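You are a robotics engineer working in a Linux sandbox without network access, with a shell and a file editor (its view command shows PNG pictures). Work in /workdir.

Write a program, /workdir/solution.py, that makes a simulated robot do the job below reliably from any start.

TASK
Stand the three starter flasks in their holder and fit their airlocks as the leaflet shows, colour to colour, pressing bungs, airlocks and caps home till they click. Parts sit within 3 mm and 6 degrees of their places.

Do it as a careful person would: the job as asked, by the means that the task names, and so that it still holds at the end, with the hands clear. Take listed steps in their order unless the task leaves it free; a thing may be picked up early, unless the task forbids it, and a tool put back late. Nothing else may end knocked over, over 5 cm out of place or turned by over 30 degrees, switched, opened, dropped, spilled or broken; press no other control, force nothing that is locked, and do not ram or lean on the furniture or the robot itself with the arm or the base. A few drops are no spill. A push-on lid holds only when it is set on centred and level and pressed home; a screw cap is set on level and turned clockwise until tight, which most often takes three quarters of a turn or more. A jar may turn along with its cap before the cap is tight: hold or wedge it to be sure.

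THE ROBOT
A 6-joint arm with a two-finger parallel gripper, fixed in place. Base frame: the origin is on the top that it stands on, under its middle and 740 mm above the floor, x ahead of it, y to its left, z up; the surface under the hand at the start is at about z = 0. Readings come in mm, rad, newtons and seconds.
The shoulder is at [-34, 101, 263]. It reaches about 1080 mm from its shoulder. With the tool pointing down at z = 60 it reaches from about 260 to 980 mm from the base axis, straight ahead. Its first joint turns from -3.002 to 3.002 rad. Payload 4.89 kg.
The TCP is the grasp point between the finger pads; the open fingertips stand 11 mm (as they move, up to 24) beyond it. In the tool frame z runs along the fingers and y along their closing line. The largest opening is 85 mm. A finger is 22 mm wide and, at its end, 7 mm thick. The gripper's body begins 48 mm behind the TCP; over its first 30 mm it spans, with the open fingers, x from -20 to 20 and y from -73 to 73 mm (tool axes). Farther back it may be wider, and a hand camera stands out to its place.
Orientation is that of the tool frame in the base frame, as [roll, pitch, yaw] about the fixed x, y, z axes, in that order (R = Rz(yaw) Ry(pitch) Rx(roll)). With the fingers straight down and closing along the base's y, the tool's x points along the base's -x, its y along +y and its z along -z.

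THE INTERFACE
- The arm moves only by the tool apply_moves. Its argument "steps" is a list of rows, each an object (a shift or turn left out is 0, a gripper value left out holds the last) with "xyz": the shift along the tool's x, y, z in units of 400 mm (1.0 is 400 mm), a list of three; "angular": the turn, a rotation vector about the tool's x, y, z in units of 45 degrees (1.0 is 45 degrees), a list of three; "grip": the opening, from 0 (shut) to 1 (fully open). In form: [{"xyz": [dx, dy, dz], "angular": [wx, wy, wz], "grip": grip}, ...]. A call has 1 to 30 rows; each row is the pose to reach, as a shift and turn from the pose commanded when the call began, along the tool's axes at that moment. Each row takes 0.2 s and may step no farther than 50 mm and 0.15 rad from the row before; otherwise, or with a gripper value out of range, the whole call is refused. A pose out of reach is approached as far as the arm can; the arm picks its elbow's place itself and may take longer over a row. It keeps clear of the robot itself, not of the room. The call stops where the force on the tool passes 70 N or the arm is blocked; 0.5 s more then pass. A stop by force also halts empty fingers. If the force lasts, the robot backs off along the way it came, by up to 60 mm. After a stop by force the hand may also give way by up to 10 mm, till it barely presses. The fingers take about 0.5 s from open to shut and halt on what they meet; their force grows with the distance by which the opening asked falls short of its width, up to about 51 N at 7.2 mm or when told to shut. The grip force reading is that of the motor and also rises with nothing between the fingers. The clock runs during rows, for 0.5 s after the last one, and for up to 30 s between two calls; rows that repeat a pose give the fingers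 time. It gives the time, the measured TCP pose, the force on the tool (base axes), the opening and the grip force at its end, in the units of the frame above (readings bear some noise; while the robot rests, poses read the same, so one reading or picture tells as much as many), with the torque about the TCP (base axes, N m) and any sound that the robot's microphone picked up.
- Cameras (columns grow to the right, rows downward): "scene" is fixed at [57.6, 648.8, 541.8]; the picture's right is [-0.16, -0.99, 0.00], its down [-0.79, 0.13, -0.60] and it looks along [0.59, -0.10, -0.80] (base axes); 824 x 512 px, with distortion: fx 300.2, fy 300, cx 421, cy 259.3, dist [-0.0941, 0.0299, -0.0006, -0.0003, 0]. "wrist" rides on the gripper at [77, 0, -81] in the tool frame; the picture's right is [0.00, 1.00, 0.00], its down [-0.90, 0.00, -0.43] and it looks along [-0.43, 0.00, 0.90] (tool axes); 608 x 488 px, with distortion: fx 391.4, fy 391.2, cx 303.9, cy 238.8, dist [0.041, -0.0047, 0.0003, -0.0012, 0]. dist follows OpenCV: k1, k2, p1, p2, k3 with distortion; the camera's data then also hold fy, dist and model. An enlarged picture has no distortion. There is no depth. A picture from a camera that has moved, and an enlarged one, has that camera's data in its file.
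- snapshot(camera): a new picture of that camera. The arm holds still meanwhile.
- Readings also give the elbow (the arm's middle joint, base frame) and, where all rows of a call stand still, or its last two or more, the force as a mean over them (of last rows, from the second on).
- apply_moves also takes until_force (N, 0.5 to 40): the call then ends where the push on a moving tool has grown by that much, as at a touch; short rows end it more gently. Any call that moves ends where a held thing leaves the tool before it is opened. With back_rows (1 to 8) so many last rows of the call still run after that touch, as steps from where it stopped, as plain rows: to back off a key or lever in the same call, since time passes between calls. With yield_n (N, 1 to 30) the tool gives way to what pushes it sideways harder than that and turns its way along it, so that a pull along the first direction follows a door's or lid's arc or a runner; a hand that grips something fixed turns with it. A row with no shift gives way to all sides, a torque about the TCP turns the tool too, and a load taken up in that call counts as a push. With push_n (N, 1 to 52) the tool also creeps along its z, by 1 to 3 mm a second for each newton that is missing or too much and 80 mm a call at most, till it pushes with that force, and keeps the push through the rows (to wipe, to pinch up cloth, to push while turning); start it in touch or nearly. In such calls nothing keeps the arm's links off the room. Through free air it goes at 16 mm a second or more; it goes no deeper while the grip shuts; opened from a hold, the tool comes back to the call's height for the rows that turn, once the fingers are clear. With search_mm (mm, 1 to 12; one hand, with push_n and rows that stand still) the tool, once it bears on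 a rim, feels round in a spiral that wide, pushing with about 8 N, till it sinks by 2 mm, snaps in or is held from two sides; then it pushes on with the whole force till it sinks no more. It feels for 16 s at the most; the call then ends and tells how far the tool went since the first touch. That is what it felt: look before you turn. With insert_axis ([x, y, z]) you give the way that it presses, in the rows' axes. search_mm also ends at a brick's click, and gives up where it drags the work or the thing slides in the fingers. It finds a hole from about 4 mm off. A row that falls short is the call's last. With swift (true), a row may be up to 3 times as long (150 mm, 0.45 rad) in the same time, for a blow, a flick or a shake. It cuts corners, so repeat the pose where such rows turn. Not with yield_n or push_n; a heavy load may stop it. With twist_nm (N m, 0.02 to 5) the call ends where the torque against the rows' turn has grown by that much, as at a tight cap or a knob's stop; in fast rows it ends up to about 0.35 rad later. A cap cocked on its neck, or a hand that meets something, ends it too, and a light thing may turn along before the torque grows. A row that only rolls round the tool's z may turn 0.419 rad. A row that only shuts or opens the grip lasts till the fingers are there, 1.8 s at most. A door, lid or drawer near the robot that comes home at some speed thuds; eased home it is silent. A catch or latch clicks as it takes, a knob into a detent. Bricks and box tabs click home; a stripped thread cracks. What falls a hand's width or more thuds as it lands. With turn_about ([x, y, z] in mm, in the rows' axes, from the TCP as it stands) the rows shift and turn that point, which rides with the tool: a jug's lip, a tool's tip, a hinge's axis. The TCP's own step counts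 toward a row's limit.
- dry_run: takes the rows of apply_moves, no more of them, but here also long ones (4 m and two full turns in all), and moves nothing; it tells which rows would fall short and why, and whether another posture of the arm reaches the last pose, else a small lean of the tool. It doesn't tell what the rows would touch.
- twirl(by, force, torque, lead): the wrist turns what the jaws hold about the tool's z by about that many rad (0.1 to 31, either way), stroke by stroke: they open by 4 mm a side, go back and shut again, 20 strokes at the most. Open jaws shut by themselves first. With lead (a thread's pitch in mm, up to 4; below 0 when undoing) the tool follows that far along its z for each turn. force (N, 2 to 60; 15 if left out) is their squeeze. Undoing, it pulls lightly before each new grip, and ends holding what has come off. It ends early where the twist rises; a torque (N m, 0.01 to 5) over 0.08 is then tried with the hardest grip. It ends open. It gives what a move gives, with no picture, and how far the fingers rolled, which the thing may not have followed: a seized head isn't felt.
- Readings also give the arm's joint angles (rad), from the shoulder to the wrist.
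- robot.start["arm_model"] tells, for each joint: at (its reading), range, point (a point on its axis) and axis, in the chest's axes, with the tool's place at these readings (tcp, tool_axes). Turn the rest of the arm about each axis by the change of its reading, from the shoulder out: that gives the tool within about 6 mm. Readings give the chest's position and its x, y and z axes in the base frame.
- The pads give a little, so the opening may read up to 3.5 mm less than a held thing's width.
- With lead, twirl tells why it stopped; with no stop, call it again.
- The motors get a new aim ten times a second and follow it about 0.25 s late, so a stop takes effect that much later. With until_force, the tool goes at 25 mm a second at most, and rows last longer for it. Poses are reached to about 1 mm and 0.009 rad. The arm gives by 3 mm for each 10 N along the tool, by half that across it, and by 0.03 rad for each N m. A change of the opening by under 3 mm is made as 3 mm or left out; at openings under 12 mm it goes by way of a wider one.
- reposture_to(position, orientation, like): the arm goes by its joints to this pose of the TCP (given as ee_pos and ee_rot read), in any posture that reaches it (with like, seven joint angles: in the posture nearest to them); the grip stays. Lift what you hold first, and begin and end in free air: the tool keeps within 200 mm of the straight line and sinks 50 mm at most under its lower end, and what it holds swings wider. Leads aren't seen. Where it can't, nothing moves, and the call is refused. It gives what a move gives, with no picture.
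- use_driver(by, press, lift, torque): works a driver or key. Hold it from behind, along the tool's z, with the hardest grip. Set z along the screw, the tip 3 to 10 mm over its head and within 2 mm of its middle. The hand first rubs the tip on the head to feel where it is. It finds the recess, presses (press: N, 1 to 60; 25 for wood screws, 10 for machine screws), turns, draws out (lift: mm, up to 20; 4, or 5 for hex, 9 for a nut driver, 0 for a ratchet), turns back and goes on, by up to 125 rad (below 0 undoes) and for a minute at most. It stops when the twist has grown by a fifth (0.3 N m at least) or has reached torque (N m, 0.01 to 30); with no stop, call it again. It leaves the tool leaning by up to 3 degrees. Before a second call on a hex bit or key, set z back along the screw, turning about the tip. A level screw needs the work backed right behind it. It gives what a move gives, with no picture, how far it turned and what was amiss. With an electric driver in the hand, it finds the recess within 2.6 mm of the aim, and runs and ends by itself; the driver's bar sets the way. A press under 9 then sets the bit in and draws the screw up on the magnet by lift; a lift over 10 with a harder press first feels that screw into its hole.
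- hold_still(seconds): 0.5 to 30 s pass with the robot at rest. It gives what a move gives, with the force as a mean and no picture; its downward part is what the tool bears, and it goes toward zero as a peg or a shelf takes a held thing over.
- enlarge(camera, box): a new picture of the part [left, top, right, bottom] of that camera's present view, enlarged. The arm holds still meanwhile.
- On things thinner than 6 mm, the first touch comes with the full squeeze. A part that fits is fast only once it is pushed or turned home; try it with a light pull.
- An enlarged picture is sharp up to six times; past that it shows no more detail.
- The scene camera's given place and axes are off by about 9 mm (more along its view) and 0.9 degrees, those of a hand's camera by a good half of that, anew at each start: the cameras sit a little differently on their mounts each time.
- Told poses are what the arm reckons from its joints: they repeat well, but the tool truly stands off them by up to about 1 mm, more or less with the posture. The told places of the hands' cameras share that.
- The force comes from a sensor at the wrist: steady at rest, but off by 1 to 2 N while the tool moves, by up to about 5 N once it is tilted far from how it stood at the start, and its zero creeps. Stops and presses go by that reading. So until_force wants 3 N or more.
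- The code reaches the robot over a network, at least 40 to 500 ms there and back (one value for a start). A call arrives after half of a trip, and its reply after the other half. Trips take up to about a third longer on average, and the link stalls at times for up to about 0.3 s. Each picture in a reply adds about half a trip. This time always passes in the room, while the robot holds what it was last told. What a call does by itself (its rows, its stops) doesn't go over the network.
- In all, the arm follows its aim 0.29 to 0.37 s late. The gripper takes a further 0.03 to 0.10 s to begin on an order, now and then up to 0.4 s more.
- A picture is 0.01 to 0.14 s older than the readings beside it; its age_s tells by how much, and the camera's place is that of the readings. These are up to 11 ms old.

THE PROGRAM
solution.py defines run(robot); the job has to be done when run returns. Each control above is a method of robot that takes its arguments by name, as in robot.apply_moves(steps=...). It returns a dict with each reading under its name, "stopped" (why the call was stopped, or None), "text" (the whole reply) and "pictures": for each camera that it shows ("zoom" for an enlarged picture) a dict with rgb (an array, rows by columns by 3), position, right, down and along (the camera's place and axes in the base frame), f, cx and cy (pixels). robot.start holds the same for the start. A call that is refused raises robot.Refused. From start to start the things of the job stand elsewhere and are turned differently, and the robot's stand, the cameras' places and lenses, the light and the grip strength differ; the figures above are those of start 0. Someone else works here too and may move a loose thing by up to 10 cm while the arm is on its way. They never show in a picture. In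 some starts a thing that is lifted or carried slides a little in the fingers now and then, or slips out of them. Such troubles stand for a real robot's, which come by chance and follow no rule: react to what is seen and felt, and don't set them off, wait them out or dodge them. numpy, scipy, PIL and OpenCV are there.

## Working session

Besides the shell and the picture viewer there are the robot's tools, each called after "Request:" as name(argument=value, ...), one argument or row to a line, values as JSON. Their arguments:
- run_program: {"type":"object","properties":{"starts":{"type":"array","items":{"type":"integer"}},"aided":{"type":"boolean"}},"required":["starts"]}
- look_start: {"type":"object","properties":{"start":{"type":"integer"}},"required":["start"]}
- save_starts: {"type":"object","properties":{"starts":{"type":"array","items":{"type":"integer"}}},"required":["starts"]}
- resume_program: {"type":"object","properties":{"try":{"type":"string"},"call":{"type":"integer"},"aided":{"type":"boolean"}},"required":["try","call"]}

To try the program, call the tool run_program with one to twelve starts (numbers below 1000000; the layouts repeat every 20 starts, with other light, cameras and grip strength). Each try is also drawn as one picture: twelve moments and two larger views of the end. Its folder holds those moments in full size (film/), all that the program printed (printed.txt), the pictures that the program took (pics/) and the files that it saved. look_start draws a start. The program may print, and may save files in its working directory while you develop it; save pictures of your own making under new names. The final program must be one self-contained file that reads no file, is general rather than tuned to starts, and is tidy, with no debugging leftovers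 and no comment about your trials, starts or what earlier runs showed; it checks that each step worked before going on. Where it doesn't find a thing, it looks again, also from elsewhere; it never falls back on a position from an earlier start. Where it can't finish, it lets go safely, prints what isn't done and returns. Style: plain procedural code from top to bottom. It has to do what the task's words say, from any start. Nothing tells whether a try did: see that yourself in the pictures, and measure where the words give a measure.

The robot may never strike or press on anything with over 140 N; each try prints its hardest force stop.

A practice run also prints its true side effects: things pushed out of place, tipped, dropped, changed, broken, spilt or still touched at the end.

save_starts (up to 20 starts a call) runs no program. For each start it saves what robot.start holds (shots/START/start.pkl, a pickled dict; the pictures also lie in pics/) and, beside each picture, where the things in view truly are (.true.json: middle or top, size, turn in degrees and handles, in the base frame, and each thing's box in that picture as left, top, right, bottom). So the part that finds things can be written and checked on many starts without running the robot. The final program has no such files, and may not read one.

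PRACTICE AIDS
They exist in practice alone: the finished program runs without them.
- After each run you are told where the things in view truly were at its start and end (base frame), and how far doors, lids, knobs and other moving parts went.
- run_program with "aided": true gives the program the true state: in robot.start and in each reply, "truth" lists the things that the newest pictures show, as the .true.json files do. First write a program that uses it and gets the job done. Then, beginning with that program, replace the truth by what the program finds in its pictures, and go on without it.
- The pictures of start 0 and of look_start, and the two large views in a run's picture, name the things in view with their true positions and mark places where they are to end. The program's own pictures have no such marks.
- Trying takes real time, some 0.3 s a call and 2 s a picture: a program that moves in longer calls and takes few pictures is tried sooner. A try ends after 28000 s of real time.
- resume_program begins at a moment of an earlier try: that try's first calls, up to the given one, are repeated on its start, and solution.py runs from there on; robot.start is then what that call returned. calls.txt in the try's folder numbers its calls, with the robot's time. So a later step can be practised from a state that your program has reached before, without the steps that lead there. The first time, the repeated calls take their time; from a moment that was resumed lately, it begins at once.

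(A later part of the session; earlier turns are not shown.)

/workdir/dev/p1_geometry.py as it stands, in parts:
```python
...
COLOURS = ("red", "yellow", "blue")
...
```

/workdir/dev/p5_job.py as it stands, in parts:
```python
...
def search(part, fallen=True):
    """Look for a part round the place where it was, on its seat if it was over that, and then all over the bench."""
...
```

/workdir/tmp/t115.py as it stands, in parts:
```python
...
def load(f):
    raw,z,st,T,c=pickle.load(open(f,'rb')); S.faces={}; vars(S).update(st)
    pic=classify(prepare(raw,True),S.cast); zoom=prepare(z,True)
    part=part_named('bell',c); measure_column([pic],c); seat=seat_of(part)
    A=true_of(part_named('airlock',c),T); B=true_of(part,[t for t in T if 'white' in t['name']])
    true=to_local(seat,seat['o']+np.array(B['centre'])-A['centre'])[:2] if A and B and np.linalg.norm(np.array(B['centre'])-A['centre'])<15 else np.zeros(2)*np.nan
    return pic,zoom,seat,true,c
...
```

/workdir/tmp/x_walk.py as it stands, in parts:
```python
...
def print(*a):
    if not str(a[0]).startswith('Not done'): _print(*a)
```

Request:
run_program(
  starts=[1135,1121,1123,1124,1125,1126,1127,1128,1130,1131],
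  aided=true,
)

```text
start 1135: the program ran to its end; ended at 574 s after 345 calls; force stops 0; side effects: none; picture: runs/106_start1135/film.png
truly, at the start (base frame, mm): red taped flask middle [447.0, 385.0, 70.0], turned -64.0 degrees; white airlock bell middle [138.0, 962.0, 21.0], turned 99.0 degrees; yellow taped flask middle [118.0, 437.0, 70.0], turned 105.0 degrees; white airlock bell middle [333.0, 545.0, 21.0], turned -144.0 degrees; blue taped flask middle [267.0, 169.0, 70.0], turned 116.0 degrees; white airlock bell middle [105.0, 707.0, 21.0], turned -54.0 degrees; red bung middle [185.0, 845.0, 16.0], turned -90.0 degrees; red banded airlock middle [-33.0, 869.0, 17.0], turned -174.0 degrees; red dust cap middle [109.0, 623.0, 6.0], turned -146.0 degrees; yellow bung middle [318.0, 917.0, 16.0], turned 63.0 degrees; yellow banded airlock middle [231.0, 630.0, 25.0], turned 110.0 degrees; yellow dust cap middle [164.0, 778.0, 6.0], turned -161.0 degrees; blue bung middle [124.0, 539.0, 16.0], turned 143.0 degrees; blue banded airlock middle [352.0, 779.0, 17.0], turned 113.0 degrees; blue dust cap middle [446.0, 836.0, 6.0], turned -22.0 degrees; airlock leaflet middle [-76.0, 520.0, 133.0], turned 86.0 degrees
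truly, at the end (base frame, mm): red taped flask middle [244.0, 432.0, 76.0], turned -44.0 degrees; white airlock bell middle [237.0, 553.0, 187.0], turned 46.0 degrees; yellow taped flask middle [242.0, 544.0, 78.0], turned 104.0 degrees; white airlock bell middle [243.0, 649.0, 185.0], turned -132.0 degrees; blue taped flask middle [243.0, 648.0, 76.0], turned -146.0 degrees; white airlock bell middle [245.0, 433.0, 185.0], turned -99.0 degrees; red bung middle [244.0, 432.0, 142.0], turned -120.0 degrees; red banded airlock middle [244.0, 432.0, 177.0], turned 35.0 degrees; red dust cap middle [244.0, 432.0, 221.0], turned -175.0 degrees; yellow bung middle [240.0, 549.0, 144.0], turned 109.0 degrees; yellow banded airlock middle [239.0, 551.0, 179.0], turned -20.0 degrees; yellow dust cap middle [237.0, 554.0, 223.0], turned -165.0 degrees; blue bung middle [243.0, 648.0, 142.0], turned 132.0 degrees; blue banded airlock middle [243.0, 648.0, 177.0], turned -17.0 degrees; blue dust cap middle [243.0, 648.0, 221.0], turned 38.0 degrees
END red tilt 0 [6.0, 146.0] centre in holder [-1.  -0.3 76. ] est [ 0.4 -0.6 75.7]
END yellow tilt 4 [5.0, 152.0] centre in holder [ 3.   1.9 78. ] est [ 5.1 -0.1 78.6]
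END blue tilt 0 [6.0, 146.0] centre in holder [-1.  1. 76.] est [ 0.8  1.  75.4]
cpu 76
All three flasks stand in the holder with their airlocks fitted.
The yellow flask leans by 4.5 degrees in its pocket; its middle is 5.7 mm off its place.

start 1121: the program ran to its end; ended at 526 s after 321 calls; force stops 0; side effects: none; picture: runs/106_start1121/film.png
truly, at the start (base frame, mm): red taped flask middle [1093.0, -148.0, 70.0], turned -129.0 degrees; white airlock bell middle [798.0, -151.0, 21.0], turned -102.0 degrees; yellow taped flask middle [945.0, -374.0, 70.0], turned -95.0 degrees; white airlock bell middle [573.0, -144.0, 21.0], turned -166.0 degrees; blue taped flask middle [771.0, -21.0, 70.0], turned 78.0 degrees; white airlock bell middle [709.0, -391.0, 21.0], turned 94.0 degrees; red bung middle [398.0, -164.0, 16.0], turned -30.0 degrees; red banded airlock middle [497.0, -213.0, 17.0], turned 162.0 degrees; red dust cap middle [397.0, -265.0, 6.0], turned 17.0 degrees; yellow bung middle [648.0, -366.0, 16.0], turned -7.0 degrees; yellow banded airlock middle [805.0, -349.0, 22.0], turned -48.0 degrees; yellow dust cap middle [654.0, -120.0, 6.0], turned 107.0 degrees; blue bung middle [547.0, -526.0, 16.0], turned -122.0 degrees; blue banded airlock middle [521.0, -318.0, 17.0], turned 95.0 degrees; blue dust cap middle [407.0, -347.0, 6.0], turned 23.0 degrees; grain hopper middle [215.0, -322.0, 50.0], turned -90.0 degrees
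truly, at the end (base frame, mm): red taped flask middle [867.0, -257.0, 76.0], turned -93.0 degrees; white airlock bell middle [649.0, -257.0, 185.0], turned -125.0 degrees; yellow taped flask middle [756.0, -259.0, 78.0], turned 149.0 degrees; white airlock bell middle [750.0, -264.0, 187.0], turned -164.0 degrees; blue taped flask middle [652.0, -257.0, 76.0], turned 54.0 degrees; white airlock bell middle [867.0, -258.0, 185.0], turned 114.0 degrees; red bung middle [867.0, -257.0, 142.0], turned 75.0 degrees; red banded airlock middle [867.0, -257.0, 177.0], turned 106.0 degrees; red dust cap middle [867.0, -257.0, 221.0], turned 39.0 degrees; yellow bung middle [753.0, -262.0, 144.0], turned 5.0 degrees; yellow banded airlock middle [751.0, -264.0, 179.0], turned 97.0 degrees; yellow dust cap middle [748.0, -266.0, 223.0], turned 101.0 degrees; blue bung middle [652.0, -257.0, 142.0], turned -100.0 degrees; blue banded airlock middle [652.0, -257.0, 177.0], turned 137.0 degrees; blue dust cap middle [652.0, -257.0, 221.0], turned 45.0 degrees
END red tilt 0 [6.0, 146.0] centre in holder [-0.1 -0.1 76. ] est [ 0.6 -1.3 75.2]
END yellow tilt 4 [5.0, 152.0] centre in holder [ 2.9  2.4 78. ] est [ 3.5  0.1 77.7]
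END blue tilt 0 [6.0, 146.0] centre in holder [-1.1  0.7 76. ] est [ 0.5 -0.8 75.6]
cpu 70
All three flasks stand in the holder with their airlocks fitted.
The yellow flask leans by 4.8 degrees in its pocket; its middle is 3.9 mm off its place.

start 1123: the program ran to its end; ended at 669 s after 384 calls; force stops 0; side effects: none; picture: runs/106_start1123/film.png
truly, at the start (base frame, mm): red taped flask middle [322.0, 475.0, 70.0], turned -90.0 degrees; white airlock bell middle [324.0, 753.0, 21.0], turned 43.0 degrees; yellow taped flask middle [42.0, 406.0, 70.0], turned 128.0 degrees; white airlock bell middle [95.0, 698.0, 21.0], turned 109.0 degrees; blue taped flask middle [75.0, 220.0, 70.0], turned -52.0 degrees; white airlock bell middle [342.0, 707.0, 21.0], turned -31.0 degrees; red bung middle [134.0, 807.0, 16.0], turned -111.0 degrees; red banded airlock middle [-160.0, 856.0, 17.0], turned 125.0 degrees; red dust cap middle [84.0, 532.0, 6.0], turned 19.0 degrees; yellow bung middle [237.0, 810.0, 16.0], turned 20.0 degrees; yellow banded airlock middle [-12.0, 569.0, 17.0], turned 172.0 degrees; yellow dust cap middle [368.0, 625.0, 6.0], turned 26.0 degrees; blue bung middle [149.0, 720.0, 16.0], turned -104.0 degrees; blue banded airlock middle [193.0, 609.0, 25.0], turned -94.0 degrees; blue dust cap middle [110.0, 879.0, 6.0], turned 166.0 degrees
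truly, at the end (base frame, mm): red taped flask middle [193.0, 382.0, 76.0], turned -85.0 degrees; white airlock bell middle [186.0, 500.0, 187.0], turned 52.0 degrees; yellow taped flask middle [191.0, 494.0, 78.0], turned 126.0 degrees; white airlock bell middle [194.0, 383.0, 185.0], turned 110.0 degrees; blue taped flask middle [193.0, 598.0, 76.0], turned -145.0 degrees; white airlock bell middle [194.0, 598.0, 185.0], turned -27.0 degrees; red bung middle [193.0, 382.0, 142.0], turned -142.0 degrees; red banded airlock middle [193.0, 382.0, 177.0], turned 39.0 degrees; red dust cap middle [193.0, 382.0, 221.0], turned -14.0 degrees; yellow bung middle [188.0, 497.0, 144.0], turned 12.0 degrees; yellow banded airlock middle [186.0, 499.0, 179.0], turned -32.0 degrees; yellow dust cap middle [184.0, 502.0, 223.0], turned 33.0 degrees; blue bung middle [193.0, 598.0, 142.0], turned -111.0 degrees; blue banded airlock middle [193.0, 598.0, 177.0], turned 26.0 degrees; blue dust cap middle [193.0, 598.0, 221.0], turned 151.0 degrees
red cap: the fingers did not take it
END red tilt 0 [6.0, 146.0] centre in holder [ 0.1  0.2 76. ] est [ 0.4  0.4 75.5]
END yellow tilt 4 [5.0, 152.0] centre in holder [ 4.1  1.8 78. ] est [ 4.4  1.8 78.1]
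END blue tilt 0 [6.0, 146.0] centre in holder [ 0.1 -0.6 76. ] est [ 0.7  0.5 75.5]
cpu 76
All three flasks stand in the holder with their airlocks fitted.
The yellow flask leans by 4.4 degrees in its pocket; its middle is 5.2 mm off its place.

start 1124: the program ran to its end; ended at 621 s after 356 calls; force stops 0; side effects: none; picture: runs/106_start1124/film.png
truly, at the start (base frame, mm): red taped flask middle [1006.0, -309.0, 70.0], turned -111.0 degrees; white airlock bell middle [372.0, -313.0, 21.0], turned -36.0 degrees; yellow taped flask middle [838.0, -378.0, 70.0], turned -21.0 degrees; white airlock bell middle [405.0, -500.0, 21.0], turned 10.0 degrees; blue taped flask middle [1009.0, -155.0, 70.0], turned -78.0 degrees; white airlock bell middle [573.0, -280.0, 21.0], turned -109.0 degrees; red bung middle [526.0, -82.0, 16.0], turned 104.0 degrees; red banded airlock middle [471.0, -206.0, 17.0], turned 95.0 degrees; red dust cap middle [479.0, -286.0, 6.0], turned 59.0 degrees; yellow bung middle [733.0, -380.0, 16.0], turned -132.0 degrees; yellow banded airlock middle [659.0, -248.0, 25.0], turned -127.0 degrees; yellow dust cap middle [635.0, -88.0, 6.0], turned 29.0 degrees; blue bung middle [724.0, -70.0, 16.0], turned -85.0 degrees; blue banded airlock middle [448.0, -367.0, 17.0], turned -107.0 degrees; blue dust cap middle [391.0, -573.0, 6.0], turned 86.0 degrees; grain hopper middle [215.0, -322.0, 50.0], turned -90.0 degrees
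truly, at the end (base frame, mm): red taped flask middle [867.0, -256.0, 76.0], turned 175.0 degrees; white airlock bell middle [652.0, -259.0, 185.0], turned -4.0 degrees; yellow taped flask middle [756.0, -259.0, 78.0], turned -31.0 degrees; white airlock bell middle [867.0, -256.0, 185.0], turned 61.0 degrees; blue taped flask middle [653.0, -258.0, 76.0], turned 167.0 degrees; white airlock bell middle [751.0, -265.0, 187.0], turned -124.0 degrees; red bung middle [867.0, -256.0, 142.0], turned 113.0 degrees; red banded airlock middle [867.0, -256.0, 177.0], turned 123.0 degrees; red dust cap middle [867.0, -256.0, 221.0], turned 82.0 degrees; yellow bung middle [753.0, -262.0, 144.0], turned -123.0 degrees; yellow banded airlock middle [750.0, -264.0, 179.0], turned 128.0 degrees; yellow dust cap middle [748.0, -266.0, 223.0], turned 22.0 degrees; blue bung middle [653.0, -258.0, 142.0], turned -99.0 degrees; blue banded airlock middle [653.0, -258.0, 177.0], turned 174.0 degrees; blue dust cap middle [653.0, -258.0, 221.0], turned 115.0 degrees
END red tilt 0 [6.0, 146.0] centre in holder [ 0.2 -0.6 76. ] est [ 0.5  0.3 75.1]
END yellow tilt 4 [4.0, 152.0] centre in holder [ 3.2  2.4 78. ] est [ 3.6  2.4 78.6]
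END blue tilt 0 [6.0, 146.0] centre in holder [-1.8  1.3 76. ] est [-0.7  1.1 75.5]
cpu 75
All three flasks stand in the holder with their airlocks fitted.
The yellow flask leans by 4.4 degrees in its pocket; its middle is 5.1 mm off its place.

start 1125: the program ran to its end; ended at 539 s after 335 calls; force stops 0; side effects: none; picture: runs/106_start1125/film.png
truly, at the start (base frame, mm): red taped flask middle [297.0, 402.0, 70.0], turned -56.0 degrees; white airlock bell middle [-8.0, 566.0, 21.0], turned -46.0 degrees; yellow taped flask middle [118.0, 262.0, 70.0], turned -157.0 degrees; white airlock bell middle [65.0, 748.0, 21.0], turned 70.0 degrees; blue taped flask middle [-8.0, 421.0, 70.0], turned 117.0 degrees; white airlock bell middle [302.0, 834.0, 21.0], turned -63.0 degrees; red bung middle [29.0, 681.0, 16.0], turned -51.0 degrees; red banded airlock middle [-194.0, 830.0, 17.0], turned 83.0 degrees; red dust cap middle [82.0, 860.0, 6.0], turned 173.0 degrees; yellow bung middle [186.0, 769.0, 16.0], turned 157.0 degrees; yellow banded airlock middle [-87.0, 781.0, 17.0], turned -169.0 degrees; yellow dust cap middle [-49.0, 683.0, 6.0], turned 126.0 degrees; blue bung middle [223.0, 917.0, 16.0], turned 133.0 degrees; blue banded airlock middle [123.0, 881.0, 17.0], turned -139.0 degrees; blue dust cap middle [276.0, 711.0, 6.0], turned 80.0 degrees; airlock leaflet middle [-195.0, 521.0, 133.0], turned 90.0 degrees
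truly, at the end (base frame, mm): red taped flask middle [144.0, 433.0, 76.0], turned -44.0 degrees; white airlock bell middle [143.0, 432.0, 185.0], turned -68.0 degrees; yellow taped flask middle [142.0, 544.0, 78.0], turned 104.0 degrees; white airlock bell middle [138.0, 552.0, 187.0], turned 34.0 degrees; blue taped flask middle [143.0, 647.0, 76.0], turned 100.0 degrees; white airlock bell middle [143.0, 647.0, 185.0], turned -61.0 degrees; red bung middle [144.0, 433.0, 142.0], turned -72.0 degrees; red banded airlock middle [144.0, 433.0, 177.0], turned 28.0 degrees; red dust cap middle [144.0, 433.0, 221.0], turned -149.0 degrees; yellow bung middle [140.0, 549.0, 144.0], turned 156.0 degrees; yellow banded airlock middle [138.0, 551.0, 179.0], turned -11.0 degrees; yellow dust cap middle [137.0, 554.0, 223.0], turned 134.0 degrees; blue bung middle [143.0, 647.0, 142.0], turned 67.0 degrees; blue banded airlock middle [143.0, 647.0, 177.0], turned 4.0 degrees; blue dust cap middle [143.0, 647.0, 221.0], turned 88.0 degrees
END red tilt 0 [6.0, 146.0] centre in holder [ 1.2  0.3 76. ] est [ 1.   0.2 76.5]
END yellow tilt 4 [5.0, 152.0] centre in holder [ 4.2  2.  78. ] est [ 4.6  0.8 78.4]
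END blue tilt 0 [6.0, 146.0] centre in holder [-0.8  0.7 76. ] est [-0.1  1.  76.2]
cpu 61
All three flasks stand in the holder with their airlocks fitted.
The yellow flask leans by 4.5 degrees in its pocket; its middle is 5.2 mm off its place.

start 1126: the program ran to its end; ended at 536 s after 334 calls; force stops 0; side effects: none; picture: runs/106_start1126/film.png
truly, at the start (base frame, mm): red taped flask middle [333.0, 206.0, 70.0], turned 11.0 degrees; white airlock bell middle [-22.0, 423.0, 21.0], turned -48.0 degrees; yellow taped flask middle [24.0, 334.0, 70.0], turned 62.0 degrees; white airlock bell middle [192.0, 873.0, 21.0], turned 149.0 degrees; blue taped flask middle [287.0, 358.0, 70.0], turned -100.0 degrees; white airlock bell middle [35.0, 720.0, 21.0], turned 130.0 degrees; red bung middle [204.0, 798.0, 16.0], turned -149.0 degrees; red banded airlock middle [125.0, 655.0, 26.0], turned -53.0 degrees; red dust cap middle [293.0, 503.0, 6.0], turned -152.0 degrees; yellow bung middle [327.0, 653.0, 16.0], turned 158.0 degrees; yellow banded airlock middle [30.0, 650.0, 17.0], turned 78.0 degrees; yellow dust cap middle [7.0, 558.0, 6.0], turned 113.0 degrees; blue bung middle [90.0, 796.0, 16.0], turned 156.0 degrees; blue banded airlock middle [-49.0, 657.0, 17.0], turned -154.0 degrees; blue dust cap middle [-98.0, 870.0, 6.0], turned 167.0 degrees; airlock leaflet middle [-193.0, 525.0, 133.0], turned 90.0 degrees
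truly, at the end (base frame, mm): red taped flask middle [143.0, 433.0, 76.0], turned 54.0 degrees; white airlock bell middle [142.0, 431.0, 185.0], turned -73.0 degrees; yellow taped flask middle [142.0, 544.0, 78.0], turned 104.0 degrees; white airlock bell middle [143.0, 649.0, 185.0], turned 152.0 degrees; blue taped flask middle [143.0, 648.0, 76.0], turned -80.0 degrees; white airlock bell middle [139.0, 552.0, 187.0], turned 89.0 degrees; red bung middle [143.0, 433.0, 142.0], turned -165.0 degrees; red banded airlock middle [143.0, 433.0, 177.0], turned -19.0 degrees; red dust cap middle [143.0, 433.0, 221.0], turned -144.0 degrees; yellow bung middle [140.0, 549.0, 144.0], turned 172.0 degrees; yellow banded airlock middle [139.0, 551.0, 179.0], turned -134.0 degrees; yellow dust cap middle [137.0, 555.0, 223.0], turned 120.0 degrees; blue bung middle [143.0, 648.0, 142.0], turned 158.0 degrees; blue banded airlock middle [143.0, 648.0, 177.0], turned -19.0 degrees; blue dust cap middle [143.0, 648.0, 221.0], turned 145.0 degrees
red bung: the fingers did not take it
END red tilt 0 [6.0, 146.0] centre in holder [ 0.5  0.8 76. ] est [ 0.6  0.6 75.8]
END yellow tilt 4 [5.0, 152.0] centre in holder [ 3.5  1.7 78. ] est [ 4.3  0.3 78.4]
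END blue tilt 0 [6.0, 146.0] centre in holder [-0.5  0.6 76. ] est [-0.   0.6 75.6]
cpu 81
All three flasks stand in the holder with their airlocks fitted.
The yellow flask leans by 4.5 degrees in its pocket; its middle is 4.9 mm off its place.

start 1127: the program ran to its end; ended at 660 s after 321 calls; force stops 0; side effects: none; picture: runs/106_start1127/film.png
truly, at the start (base frame, mm): red taped flask middle [281.0, 426.0, 70.0], turned 117.0 degrees; white airlock bell middle [317.0, 689.0, 21.0], turned -64.0 degrees; yellow taped flask middle [107.0, 292.0, 70.0], turned 91.0 degrees; white airlock bell middle [211.0, 817.0, 21.0], turned -80.0 degrees; blue taped flask middle [-5.0, 458.0, 70.0], turned 36.0 degrees; white airlock bell middle [-199.0, 721.0, 21.0], turned 72.0 degrees; red bung middle [230.0, 573.0, 17.0], turned -34.0 degrees; red banded airlock middle [292.0, 773.0, 17.0], turned 173.0 degrees; red dust cap middle [-3.0, 696.0, 6.0], turned 165.0 degrees; yellow bung middle [25.0, 980.0, 16.0], turned -142.0 degrees; yellow banded airlock middle [-118.0, 904.0, 17.0], turned 152.0 degrees; yellow dust cap middle [109.0, 761.0, 6.0], turned -109.0 degrees; blue bung middle [95.0, 886.0, 16.0], turned 71.0 degrees; blue banded airlock middle [18.0, 599.0, 17.0], turned -93.0 degrees; blue dust cap middle [116.0, 964.0, 6.0], turned -55.0 degrees; airlock leaflet middle [-182.0, 436.0, 133.0], turned 90.0 degrees
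truly, at the end (base frame, mm): red taped flask middle [143.0, 432.0, 76.0], turned 130.0 degrees; white airlock bell middle [143.0, 649.0, 185.0], turned -52.0 degrees; yellow taped flask middle [141.0, 544.0, 78.0], turned 14.0 degrees; white airlock bell middle [143.0, 432.0, 185.0], turned -94.0 degrees; blue taped flask middle [144.0, 648.0, 76.0], turned 31.0 degrees; white airlock bell middle [134.0, 551.0, 187.0], turned 62.0 degrees; red bung middle [143.0, 432.0, 142.0], turned -4.0 degrees; red banded airlock middle [143.0, 432.0, 177.0], turned -36.0 degrees; red dust cap middle [143.0, 432.0, 221.0], turned 149.0 degrees; yellow bung middle [138.0, 547.0, 144.0], turned -76.0 degrees; yellow banded airlock middle [136.0, 549.0, 179.0], turned 8.0 degrees; yellow dust cap middle [134.0, 552.0, 223.0], turned -124.0 degrees; blue bung middle [144.0, 648.0, 142.0], turned 63.0 degrees; blue banded airlock middle [144.0, 648.0, 177.0], turned 164.0 degrees; blue dust cap middle [144.0, 648.0, 221.0], turned 20.0 degrees
END red tilt 0 [6.0, 146.0] centre in holder [ 0.3  0.6 76. ] est [-0.7  0.6 76. ]
END yellow tilt 4 [4.0, 153.0] centre in holder [ 4.3  2.3 78. ] est [ 3.2  1.8 78.9]
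END blue tilt 0 [6.0, 146.0] centre in holder [ 0.3 -1.  76. ] est [ 0.3 -0.4 75.9]
cpu 66
All three flasks stand in the holder with their airlocks fitted.
The yellow flask leans by 4.5 degrees in its pocket; its middle is 4.7 mm off its place.

start 1128: the program ran to its end; ended at 663 s after 339 calls; force stops 0; side effects: none; picture: runs/106_start1128/film.png
truly, at the start (base frame, mm): red taped flask middle [379.0, 250.0, 70.0], turned 128.0 degrees; white airlock bell middle [457.0, 625.0, 21.0], turned -138.0 degrees; yellow taped flask middle [366.0, 503.0, 70.0], turned -70.0 degrees; white airlock bell middle [252.0, 796.0, 21.0], turned -71.0 degrees; blue taped flask middle [161.0, 291.0, 70.0], turned 110.0 degrees; white airlock bell middle [155.0, 526.0, 21.0], turned -86.0 degrees; red bung middle [138.0, 661.0, 16.0], turned 129.0 degrees; red banded airlock middle [-11.0, 883.0, 17.0], turned 166.0 degrees; red dust cap middle [60.0, 650.0, 6.0], turned 88.0 degrees; yellow bung middle [467.0, 899.0, 16.0], turned 46.0 degrees; yellow banded airlock middle [160.0, 779.0, 17.0], turned 161.0 degrees; yellow dust cap middle [411.0, 824.0, 6.0], turned -69.0 degrees; blue bung middle [82.0, 495.0, 16.0], turned -35.0 degrees; blue banded airlock middle [420.0, 728.0, 17.0], turned -93.0 degrees; blue dust cap middle [374.0, 642.0, 6.0], turned 82.0 degrees
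truly, at the end (base frame, mm): red taped flask middle [242.0, 433.0, 76.0], turned 155.0 degrees; white airlock bell middle [240.0, 648.0, 185.0], turned -118.0 degrees; yellow taped flask middle [240.0, 544.0, 79.0], turned -44.0 degrees; white airlock bell middle [234.0, 552.0, 188.0], turned -78.0 degrees; blue taped flask middle [241.0, 648.0, 76.0], turned -171.0 degrees; white airlock bell middle [242.0, 433.0, 185.0], turned -140.0 degrees; red bung middle [242.0, 433.0, 142.0], turned 107.0 degrees; red banded airlock middle [242.0, 433.0, 177.0], turned 39.0 degrees; red dust cap middle [242.0, 433.0, 221.0], turned 57.0 degrees; yellow bung middle [237.0, 549.0, 145.0], turned 119.0 degrees; yellow banded airlock middle [235.0, 551.0, 180.0], turned -14.0 degrees; yellow dust cap middle [232.0, 554.0, 224.0], turned -69.0 degrees; blue bung middle [241.0, 648.0, 142.0], turned -42.0 degrees; blue banded airlock middle [241.0, 648.0, 177.0], turned 6.0 degrees; blue dust cap middle [241.0, 648.0, 221.0], turned 90.0 degrees
blue flask: the fingers did not take it
END red tilt 0 [6.0, 146.0] centre in holder [ 1.8 -0.8 76. ] est [ 0.7  1.  75.7]
END yellow tilt 5 [5.0, 153.0] centre in holder [ 4.8  0.5 79. ] est [ 3.9  1.3 79.5]
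END blue tilt 0 [6.0, 146.0] centre in holder [ 0.8 -1.2 76. ] est [ 0.3  0.6 75. ]
cpu 69
All three flasks stand in the holder with their airlocks fitted.
The yellow flask leans by 5.4 degrees in its pocket; its middle is 5.4 mm off its place.

start 1130: the program ran to its end; ended at 485 s after 321 calls; force stops 0; side effects: none; picture: runs/106_start1130/film.png
truly, at the start (base frame, mm): red taped flask middle [304.0, 443.0, 70.0], turned 93.0 degrees; white airlock bell middle [-56.0, 524.0, 21.0], turned 15.0 degrees; yellow taped flask middle [12.0, 327.0, 70.0], turned -66.0 degrees; white airlock bell middle [258.0, 526.0, 21.0], turned 175.0 degrees; blue taped flask middle [134.0, 177.0, 70.0], turned -128.0 degrees; white airlock bell middle [202.0, 786.0, 21.0], turned 157.0 degrees; red bung middle [105.0, 769.0, 16.0], turned -169.0 degrees; red banded airlock middle [-27.0, 973.0, 17.0], turned 84.0 degrees; red dust cap middle [-21.0, 625.0, 6.0], turned -84.0 degrees; yellow bung middle [313.0, 661.0, 16.0], turned -79.0 degrees; yellow banded airlock middle [2.0, 537.0, 17.0], turned -3.0 degrees; yellow dust cap middle [408.0, 827.0, 6.0], turned -82.0 degrees; blue bung middle [64.0, 659.0, 16.0], turned 140.0 degrees; blue banded airlock middle [308.0, 764.0, 17.0], turned -62.0 degrees; blue dust cap middle [234.0, 907.0, 6.0], turned 92.0 degrees; airlock leaflet middle [-191.0, 473.0, 133.0], turned 88.0 degrees
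truly, at the end (base frame, mm): red taped flask middle [142.0, 432.0, 76.0], turned 105.0 degrees; white airlock bell middle [141.0, 432.0, 185.0], turned -16.0 degrees; yellow taped flask middle [142.0, 544.0, 78.0], turned -166.0 degrees; white airlock bell middle [142.0, 650.0, 185.0], turned -176.0 degrees; blue taped flask middle [143.0, 648.0, 76.0], turned -56.0 degrees; white airlock bell middle [138.0, 553.0, 187.0], turned 152.0 degrees; red bung middle [142.0, 432.0, 142.0], turned 176.0 degrees; red banded airlock middle [142.0, 432.0, 177.0], turned -6.0 degrees; red dust cap middle [142.0, 432.0, 221.0], turned -129.0 degrees; yellow bung middle [139.0, 548.0, 144.0], turned -66.0 degrees; yellow banded airlock middle [137.0, 550.0, 179.0], turned -2.0 degrees; yellow dust cap middle [135.0, 553.0, 223.0], turned -68.0 degrees; blue bung middle [143.0, 648.0, 142.0], turned 131.0 degrees; blue banded airlock middle [143.0, 648.0, 177.0], turned 14.0 degrees; blue dust cap middle [143.0, 648.0, 221.0], turned 144.0 degrees; airlock leaflet middle [-191.0, 473.0, 133.0], turned 88.0 degrees
END red tilt 0 [6.0, 146.0] centre in holder [ 0.9 -0.4 76. ] est [-0.   0.6 75.8]
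END yellow tilt 4 [4.0, 152.0] centre in holder [ 4.9 -0.  78. ] est [ 3.6  1.4 78.7]
END blue tilt 0 [6.0, 146.0] centre in holder [ 0.9 -0.7 76. ] est [ 0.1  1.2 75.8]
cpu 65
All three flasks stand in the holder with their airlocks fitted.
The yellow flask leans by 4.6 degrees in its pocket; its middle is 4.7 mm off its place.

start 1131: the program ran to its end; ended at 681 s after 414 calls; force stops 0; side effects: none; picture: runs/106_start1131/film.png
truly, at the start (base frame, mm): red taped flask middle [344.0, 290.0, 70.0], turned 133.0 degrees; white airlock bell middle [422.0, 858.0, 21.0], turned -48.0 degrees; yellow taped flask middle [208.0, 281.0, 70.0], turned -107.0 degrees; white airlock bell middle [356.0, 524.0, 21.0], turned 24.0 degrees; blue taped flask middle [89.0, 414.0, 70.0], turned -64.0 degrees; white airlock bell middle [145.0, 758.0, 21.0], turned 144.0 degrees; red bung middle [273.0, 769.0, 16.0], turned 57.0 degrees; red banded airlock middle [297.0, 848.0, 17.0], turned 89.0 degrees; red dust cap middle [489.0, 768.0, 6.0], turned -154.0 degrees; yellow bung middle [126.0, 697.0, 16.0], turned -120.0 degrees; yellow banded airlock middle [240.0, 539.0, 26.0], turned -22.0 degrees; yellow dust cap middle [192.0, 846.0, 6.0], turned -81.0 degrees; blue bung middle [261.0, 942.0, 16.0], turned 147.0 degrees; blue banded airlock middle [165.0, 627.0, 24.0], turned 104.0 degrees; blue dust cap middle [406.0, 655.0, 6.0], turned -141.0 degrees
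truly, at the end (base frame, mm): red taped flask middle [241.0, 432.0, 76.0], turned 153.0 degrees; white airlock bell middle [242.0, 647.0, 185.0], turned -3.0 degrees; yellow taped flask middle [239.0, 544.0, 78.0], turned -9.0 degrees; white airlock bell middle [233.0, 551.0, 187.0], turned 38.0 degrees; blue taped flask middle [241.0, 648.0, 76.0], turned -104.0 degrees; white airlock bell middle [242.0, 433.0, 185.0], turned 149.0 degrees; red bung middle [241.0, 432.0, 142.0], turned 39.0 degrees; red banded airlock middle [241.0, 432.0, 177.0], turned 26.0 degrees; red dust cap middle [241.0, 432.0, 221.0], turned -151.0 degrees; yellow bung middle [236.0, 547.0, 144.0], turned -125.0 degrees; yellow banded airlock middle [234.0, 549.0, 179.0], turned -155.0 degrees; yellow dust cap middle [231.0, 551.0, 223.0], turned -63.0 degrees; blue bung middle [241.0, 648.0, 142.0], turned -133.0 degrees; blue banded airlock middle [241.0, 648.0, 177.0], turned 11.0 degrees; blue dust cap middle [241.0, 648.0, 221.0], turned -133.0 degrees
END red tilt 0 [6.0, 146.0] centre in holder [ 1.1  0.6 76. ] est [ 0.1 -0.3 76.4]
END yellow tilt 4 [4.0, 153.0] centre in holder [ 5.1  2.4 78. ] est [ 3.7  1.5 78.9]
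END blue tilt 0 [6.0, 146.0] centre in holder [ 1.1  0.3 76. ] est [ 0.4 -0.3 75.9]
cpu 77
All three flasks stand in the holder with their airlocks fitted.
The yellow flask leans by 4.4 degrees in its pocket; its middle is 4.9 mm off its place.
```

```bash
cd /workdir && grep -n "OFFSET\|WALK\|FLASK" runs/106_start1121/full.txt; awk '/== fit blue cap/,/done/' runs/106_start1121/full.txt | cut -c1-200; cat > tmp/t130.py <<'EOF'
exec(open('/workdir/tmp/lib.py').read())
import glob,re
rows=[]
for run in sorted(sum([glob.glob('runs/'+a+'_*') for a in sys.argv[1:]],[])):
    txt=open(run+'/full.txt').read()
    fs=sorted(glob.glob(run+'/log/p*.pkl'))
    T=pickle.load(open(fs[-1],'rb'))[2]
    for c in COLOURS:
        m=re.findall(r'OFFSET %s (\d+) \[(.*?)\] (\S+) true \[(.*?)\]'%c,txt)
        body=re.search(r'== fit %s cap.*?done'%c,txt,re.S)
        if not m or not body: continue
        tries=body[0].count("'until_force': 5")
        A=[np.array(t['centre']) for t in T if t['name']==c+' banded airlock']; C=[np.array(t['centre']) for t in T if t['name']==c+' dust cap']
        if not A or not C: continue
        B=[np.array(t['centre']) for t in T if 'white' in t['name'] and np.linalg.norm(t['centre']-A[0])<20]
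        if not B: continue
        end=(B[0]-A[0]-(C[0]-A[0])*8/44)[:2]; before=np.array(m[-1][3].split(),float)[:2]
        rows.append((run[9:],c,tries,float(m[-1][2]),np.linalg.norm(before).round(1),np.linalg.norm(end).round(1),np.linalg.norm(end-before).round(1)))
for r in rows:
    if r[-1]>=1.5 or r[-2]>=2.2: print(*r)
R=np.array([r[2:] for r in rows]); print(len(R),'1 try',(R[:,0]==1).sum(),R[R[:,0]==1].mean(0),'more',R[R[:,0]>1].mean(0))
EOF
python tmp/t130.py 103 106
```

```text
252:  OFFSET red 213 [-0.2 -1.  -0. ] 1.0 true [-0. -1.  0.]
281:  OFFSET yellow 239 [ 0.  -0.4 -0. ] 0.4 true [ 0.5 -0.5  0. ]
303:  OFFSET blue 258 [-1.8  0.4  0. ] 1.8 true [-2.   0.1  0. ]
369:  FLASK red 315 [0.5 0.7] 0.9 true [-0.3  1.2] [867.0, -257.0, 76.0] 0 bell [867.0, -258.0, 185.0]
372:  FLASK blue 319 [0.4 0.1] 0.4 true [-1.1  0.7] [652.0, -257.0, 76.0] 0 bell [649.0, -257.0, 185.0]
== fit blue cap blue call 294 t 487.4 cpu 68
  plan blue cap: lean -0 lowest 1.5 cost 0+2 open 59 away [ 0.  0. 70.]
    295 t490.8 n10  p [ 405.1 -345.2   95.2] off [-1.5  1.2  1.5] F [-1.2 -0.2 -0.2] T [0.05, -0.16, 0.02] w 59.1  
  look 296: moved 0 [blue cap est [ 406.7 -346.6    6. ] tilt 0.0 err [-0.3  0.4  0. ] true tilt 0 z [0.0, 12.0]]
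    297 t492.4 n3  p [ 407.9 -346.5   58.7] off [-1.1  1.1  1.4] F [-0.8  0.3  0.7] T [-0.05, -0.11, 0.0] w 59.1  
    298 t494.5 n2 {'until_force': 8} p [ 406.2 -347.1   23.9] off [-1.6  0.6  1.6] F [-1.6  0.2  0.6] T [-0.02, -0.22, 0.01] w 59.1  
    299 t495.7 n1  p [ 406.1 -347.1   24. ] off [-1.7  0.6  1.7] F [-0.7  0.8  0.3] T [-0.1, -0.06, 0.0] w 40.5  
    300 t497.1 n3  p [ 405.9 -346.8   70.1] off [-1.9  0.9  1.8] F [-1.5  0.3 -0.5] T [-0.05, -0.22, -0.02] w 40.5 h [ 406.1 -346.3   46.1]  
    301 t500.3 n11  p [ 650.3 -257.9  283.9] off [-0.3  0.6 -0.3] F [-1.2  0.   0.3] T [0.01, -0.16, 0.01] w 40.5 h [ 650.  -257.3  259.9]  
  load 302: shift [-0.3  0.   0.4] turn [ 0. -0.  0.] [blue cap est [ 649.6 -257.8  265.9] tilt 0.7 err [-0.4 -0.8 -0.1] true tilt 1 z [260.0, 272.0]] [blue airlock est [ 650.4 -257.3  176.2] tilt 0.4
    303 t501.9 n2  p [ 651.4 -257.7  252. ] off [ 0.1  0.8 -0.6] F [-0.4  0.4  0.5] T [-0.04, -0.08, 0.02] w 40.5 h [ 651.4 -257.2  227.6]  
    304 t504.0 n4 {'until_force': 5} p [ 650.7 -258.1  240.7] off [0. 0. 0.] F [-1.1  0.6  2.2] T [-0.01, -0.23, 0.01] w 40.5 h [ 650.7 -257.6  216.3]  stopped in row 4: the force on the tool changed 
    305 t504.9 n1  p [ 650.1 -258.4  240.5] off [-0.5 -0.4  2.2] F [-0.4  1.   5.2] T [0.0, -0.25, 0.01] w 40.5 h [ 650.1 -258.   216.1]  
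    306 t505.9 n1  p [ 651.  -257.7  240.3] off [0.4 0.2 6.3] F [ 0.5  1.4 14.6] T [0.11, -0.24, 0.0] w 40.5 h [ 651.1 -257.4  215.9]  
    307 t506.8 n1  p [ 651.7 -257.6  239.4] off [1.  0.  9.1] F [-0.5  3.6 20. ] T [0.16, -0.23, 0.01] w 40.5 h [ 651.8 -257.3  215. ] snap 
    308 t507.9 n1  p [ 651.2 -257.8  239.4] off [-0.5 -0.2  0. ] F [0.  0.5 1.3] T [0.01, -0.43, 0.02] w 40.5 h [ 651.3 -257.5  215. ]  
    309 t509.1 n1  p [ 651.2 -257.8  239.4] off [-0.5 -0.2  0. ] F [-1.   0.4  0.1] T [-0.05, -0.14, 0.0] w 58.9  
    310 t510.9 n5  p [ 651.  -257.6  309.4] off [-0.8  0.6  0. ] F [-0.7  0.5  0. ] T [-0.04, -0.09, -0.02] w 58.9  
  done clicked [blue cap est [ 651.4 -257.   220.3] tilt 0.4 err [-0.6 -0.  -0.7] true tilt 0 z [215.0, 227.0]]
start1094 yellow 1 1.6 1.5 2.4 1.0
start1121 blue 1 1.8 2.0 3.0 1.0
start1126 red 1 2.1 2.2 2.2 0.0
start1127 yellow 1 1.3 1.6 2.2 1.0
start1130 yellow 2 2.0 1.4 2.8 1.5
start1130 blue 1 2.0 2.2 2.2 0.0
start1135 yellow 1 1.8 1.7 2.2 1.0
47 1 try 33 [1.   1.14 1.25 1.33 0.52] more [3.14 0.89 0.78 0.84 0.51]
```

```bash
cd /workdir && cat build.sh && wc -l dev/*.py && grep -n "def " dev/p5_job.py
```

```text
#!/bin/bash
# build.sh            -> final program
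# build.sh V [RESUME] [EXTRA] -> with development hooks
cd /workdir
cat dev/p1_geometry.py dev/p2_motion.py dev/p3_vision.py dev/p4_plan.py dev/p5_job.py > solution.py
if [ -n "$1" ]; then
  echo -e "\nVERBOSE = $1\nRESUME = '$2'" >> solution.py
  cat dev/dev.py >> solution.py
  if [ -n "$3" ]; then cat $3 >> solution.py; fi
fi
python -c "import ast;ast.parse(open('solution.py').read())"
    79 dev/base0.py
   128 dev/dev.py
    20 dev/e1.py
    44 dev/e2.py
    19 dev/e3.py
   308 dev/p1_geometry.py
   203 dev/p2_motion.py
   550 dev/p3_vision.py
   212 dev/p4_plan.py
   658 dev/p5_job.py
    38 dev/survey0.py
    34 dev/x_exp.py
    36 dev/x_shapes.py
     3 dev/x_survey.py
  2332 total
10:def view(target, distance, earlier=(), along=None):
22:def view_bench(earlier=()):
31:def locate_holder():
48:def calibrate_camera(pics):
62:def survey():
90:def look_along(part):
98:def search(part, fallen=True):
116:def shows_bell(pics, seat):
123:def bell_offset(part):
139:def find_on_seat(part):
156:def look_again(part, sightings=1):
162:    def has_stayed():
177:def measure_column(pics, colour, lean=0.003):
182:def look_at_load(part, goal):
209:def fills_hand(grasp):
213:def check_hold():
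218:def back_off():
225:def pick_up(part, goals):
256:def bring(pose, *heights, **options):
267:def carry(part, goal):
286:def height_over(pose):
290:def press(axis, rest):
297:def feel_in(part, seat):
316:def settle(seat):
323:    def height_at(spin, deepest):
343:def hang_bell(part, pose):
358:def walk_bell(part, offset, shift):
384:def centre_bell(part):
394:def flask_offset(flask):
405:def centre_flask(flask):
423:def lower():
428:def let_go(place):
437:def check_column(part):
450:def fit(part):
481:def press_down(part):
503:def move_aside(part):
521:def make_room(part):
533:def recover(part):
549:def begin(robot):
562:def given_up(part):
568:def next_part():
577:def work():
606:def standing_flasks():
610:def true_up():
621:def finish():
637:def report():
648:def run(robot):
```

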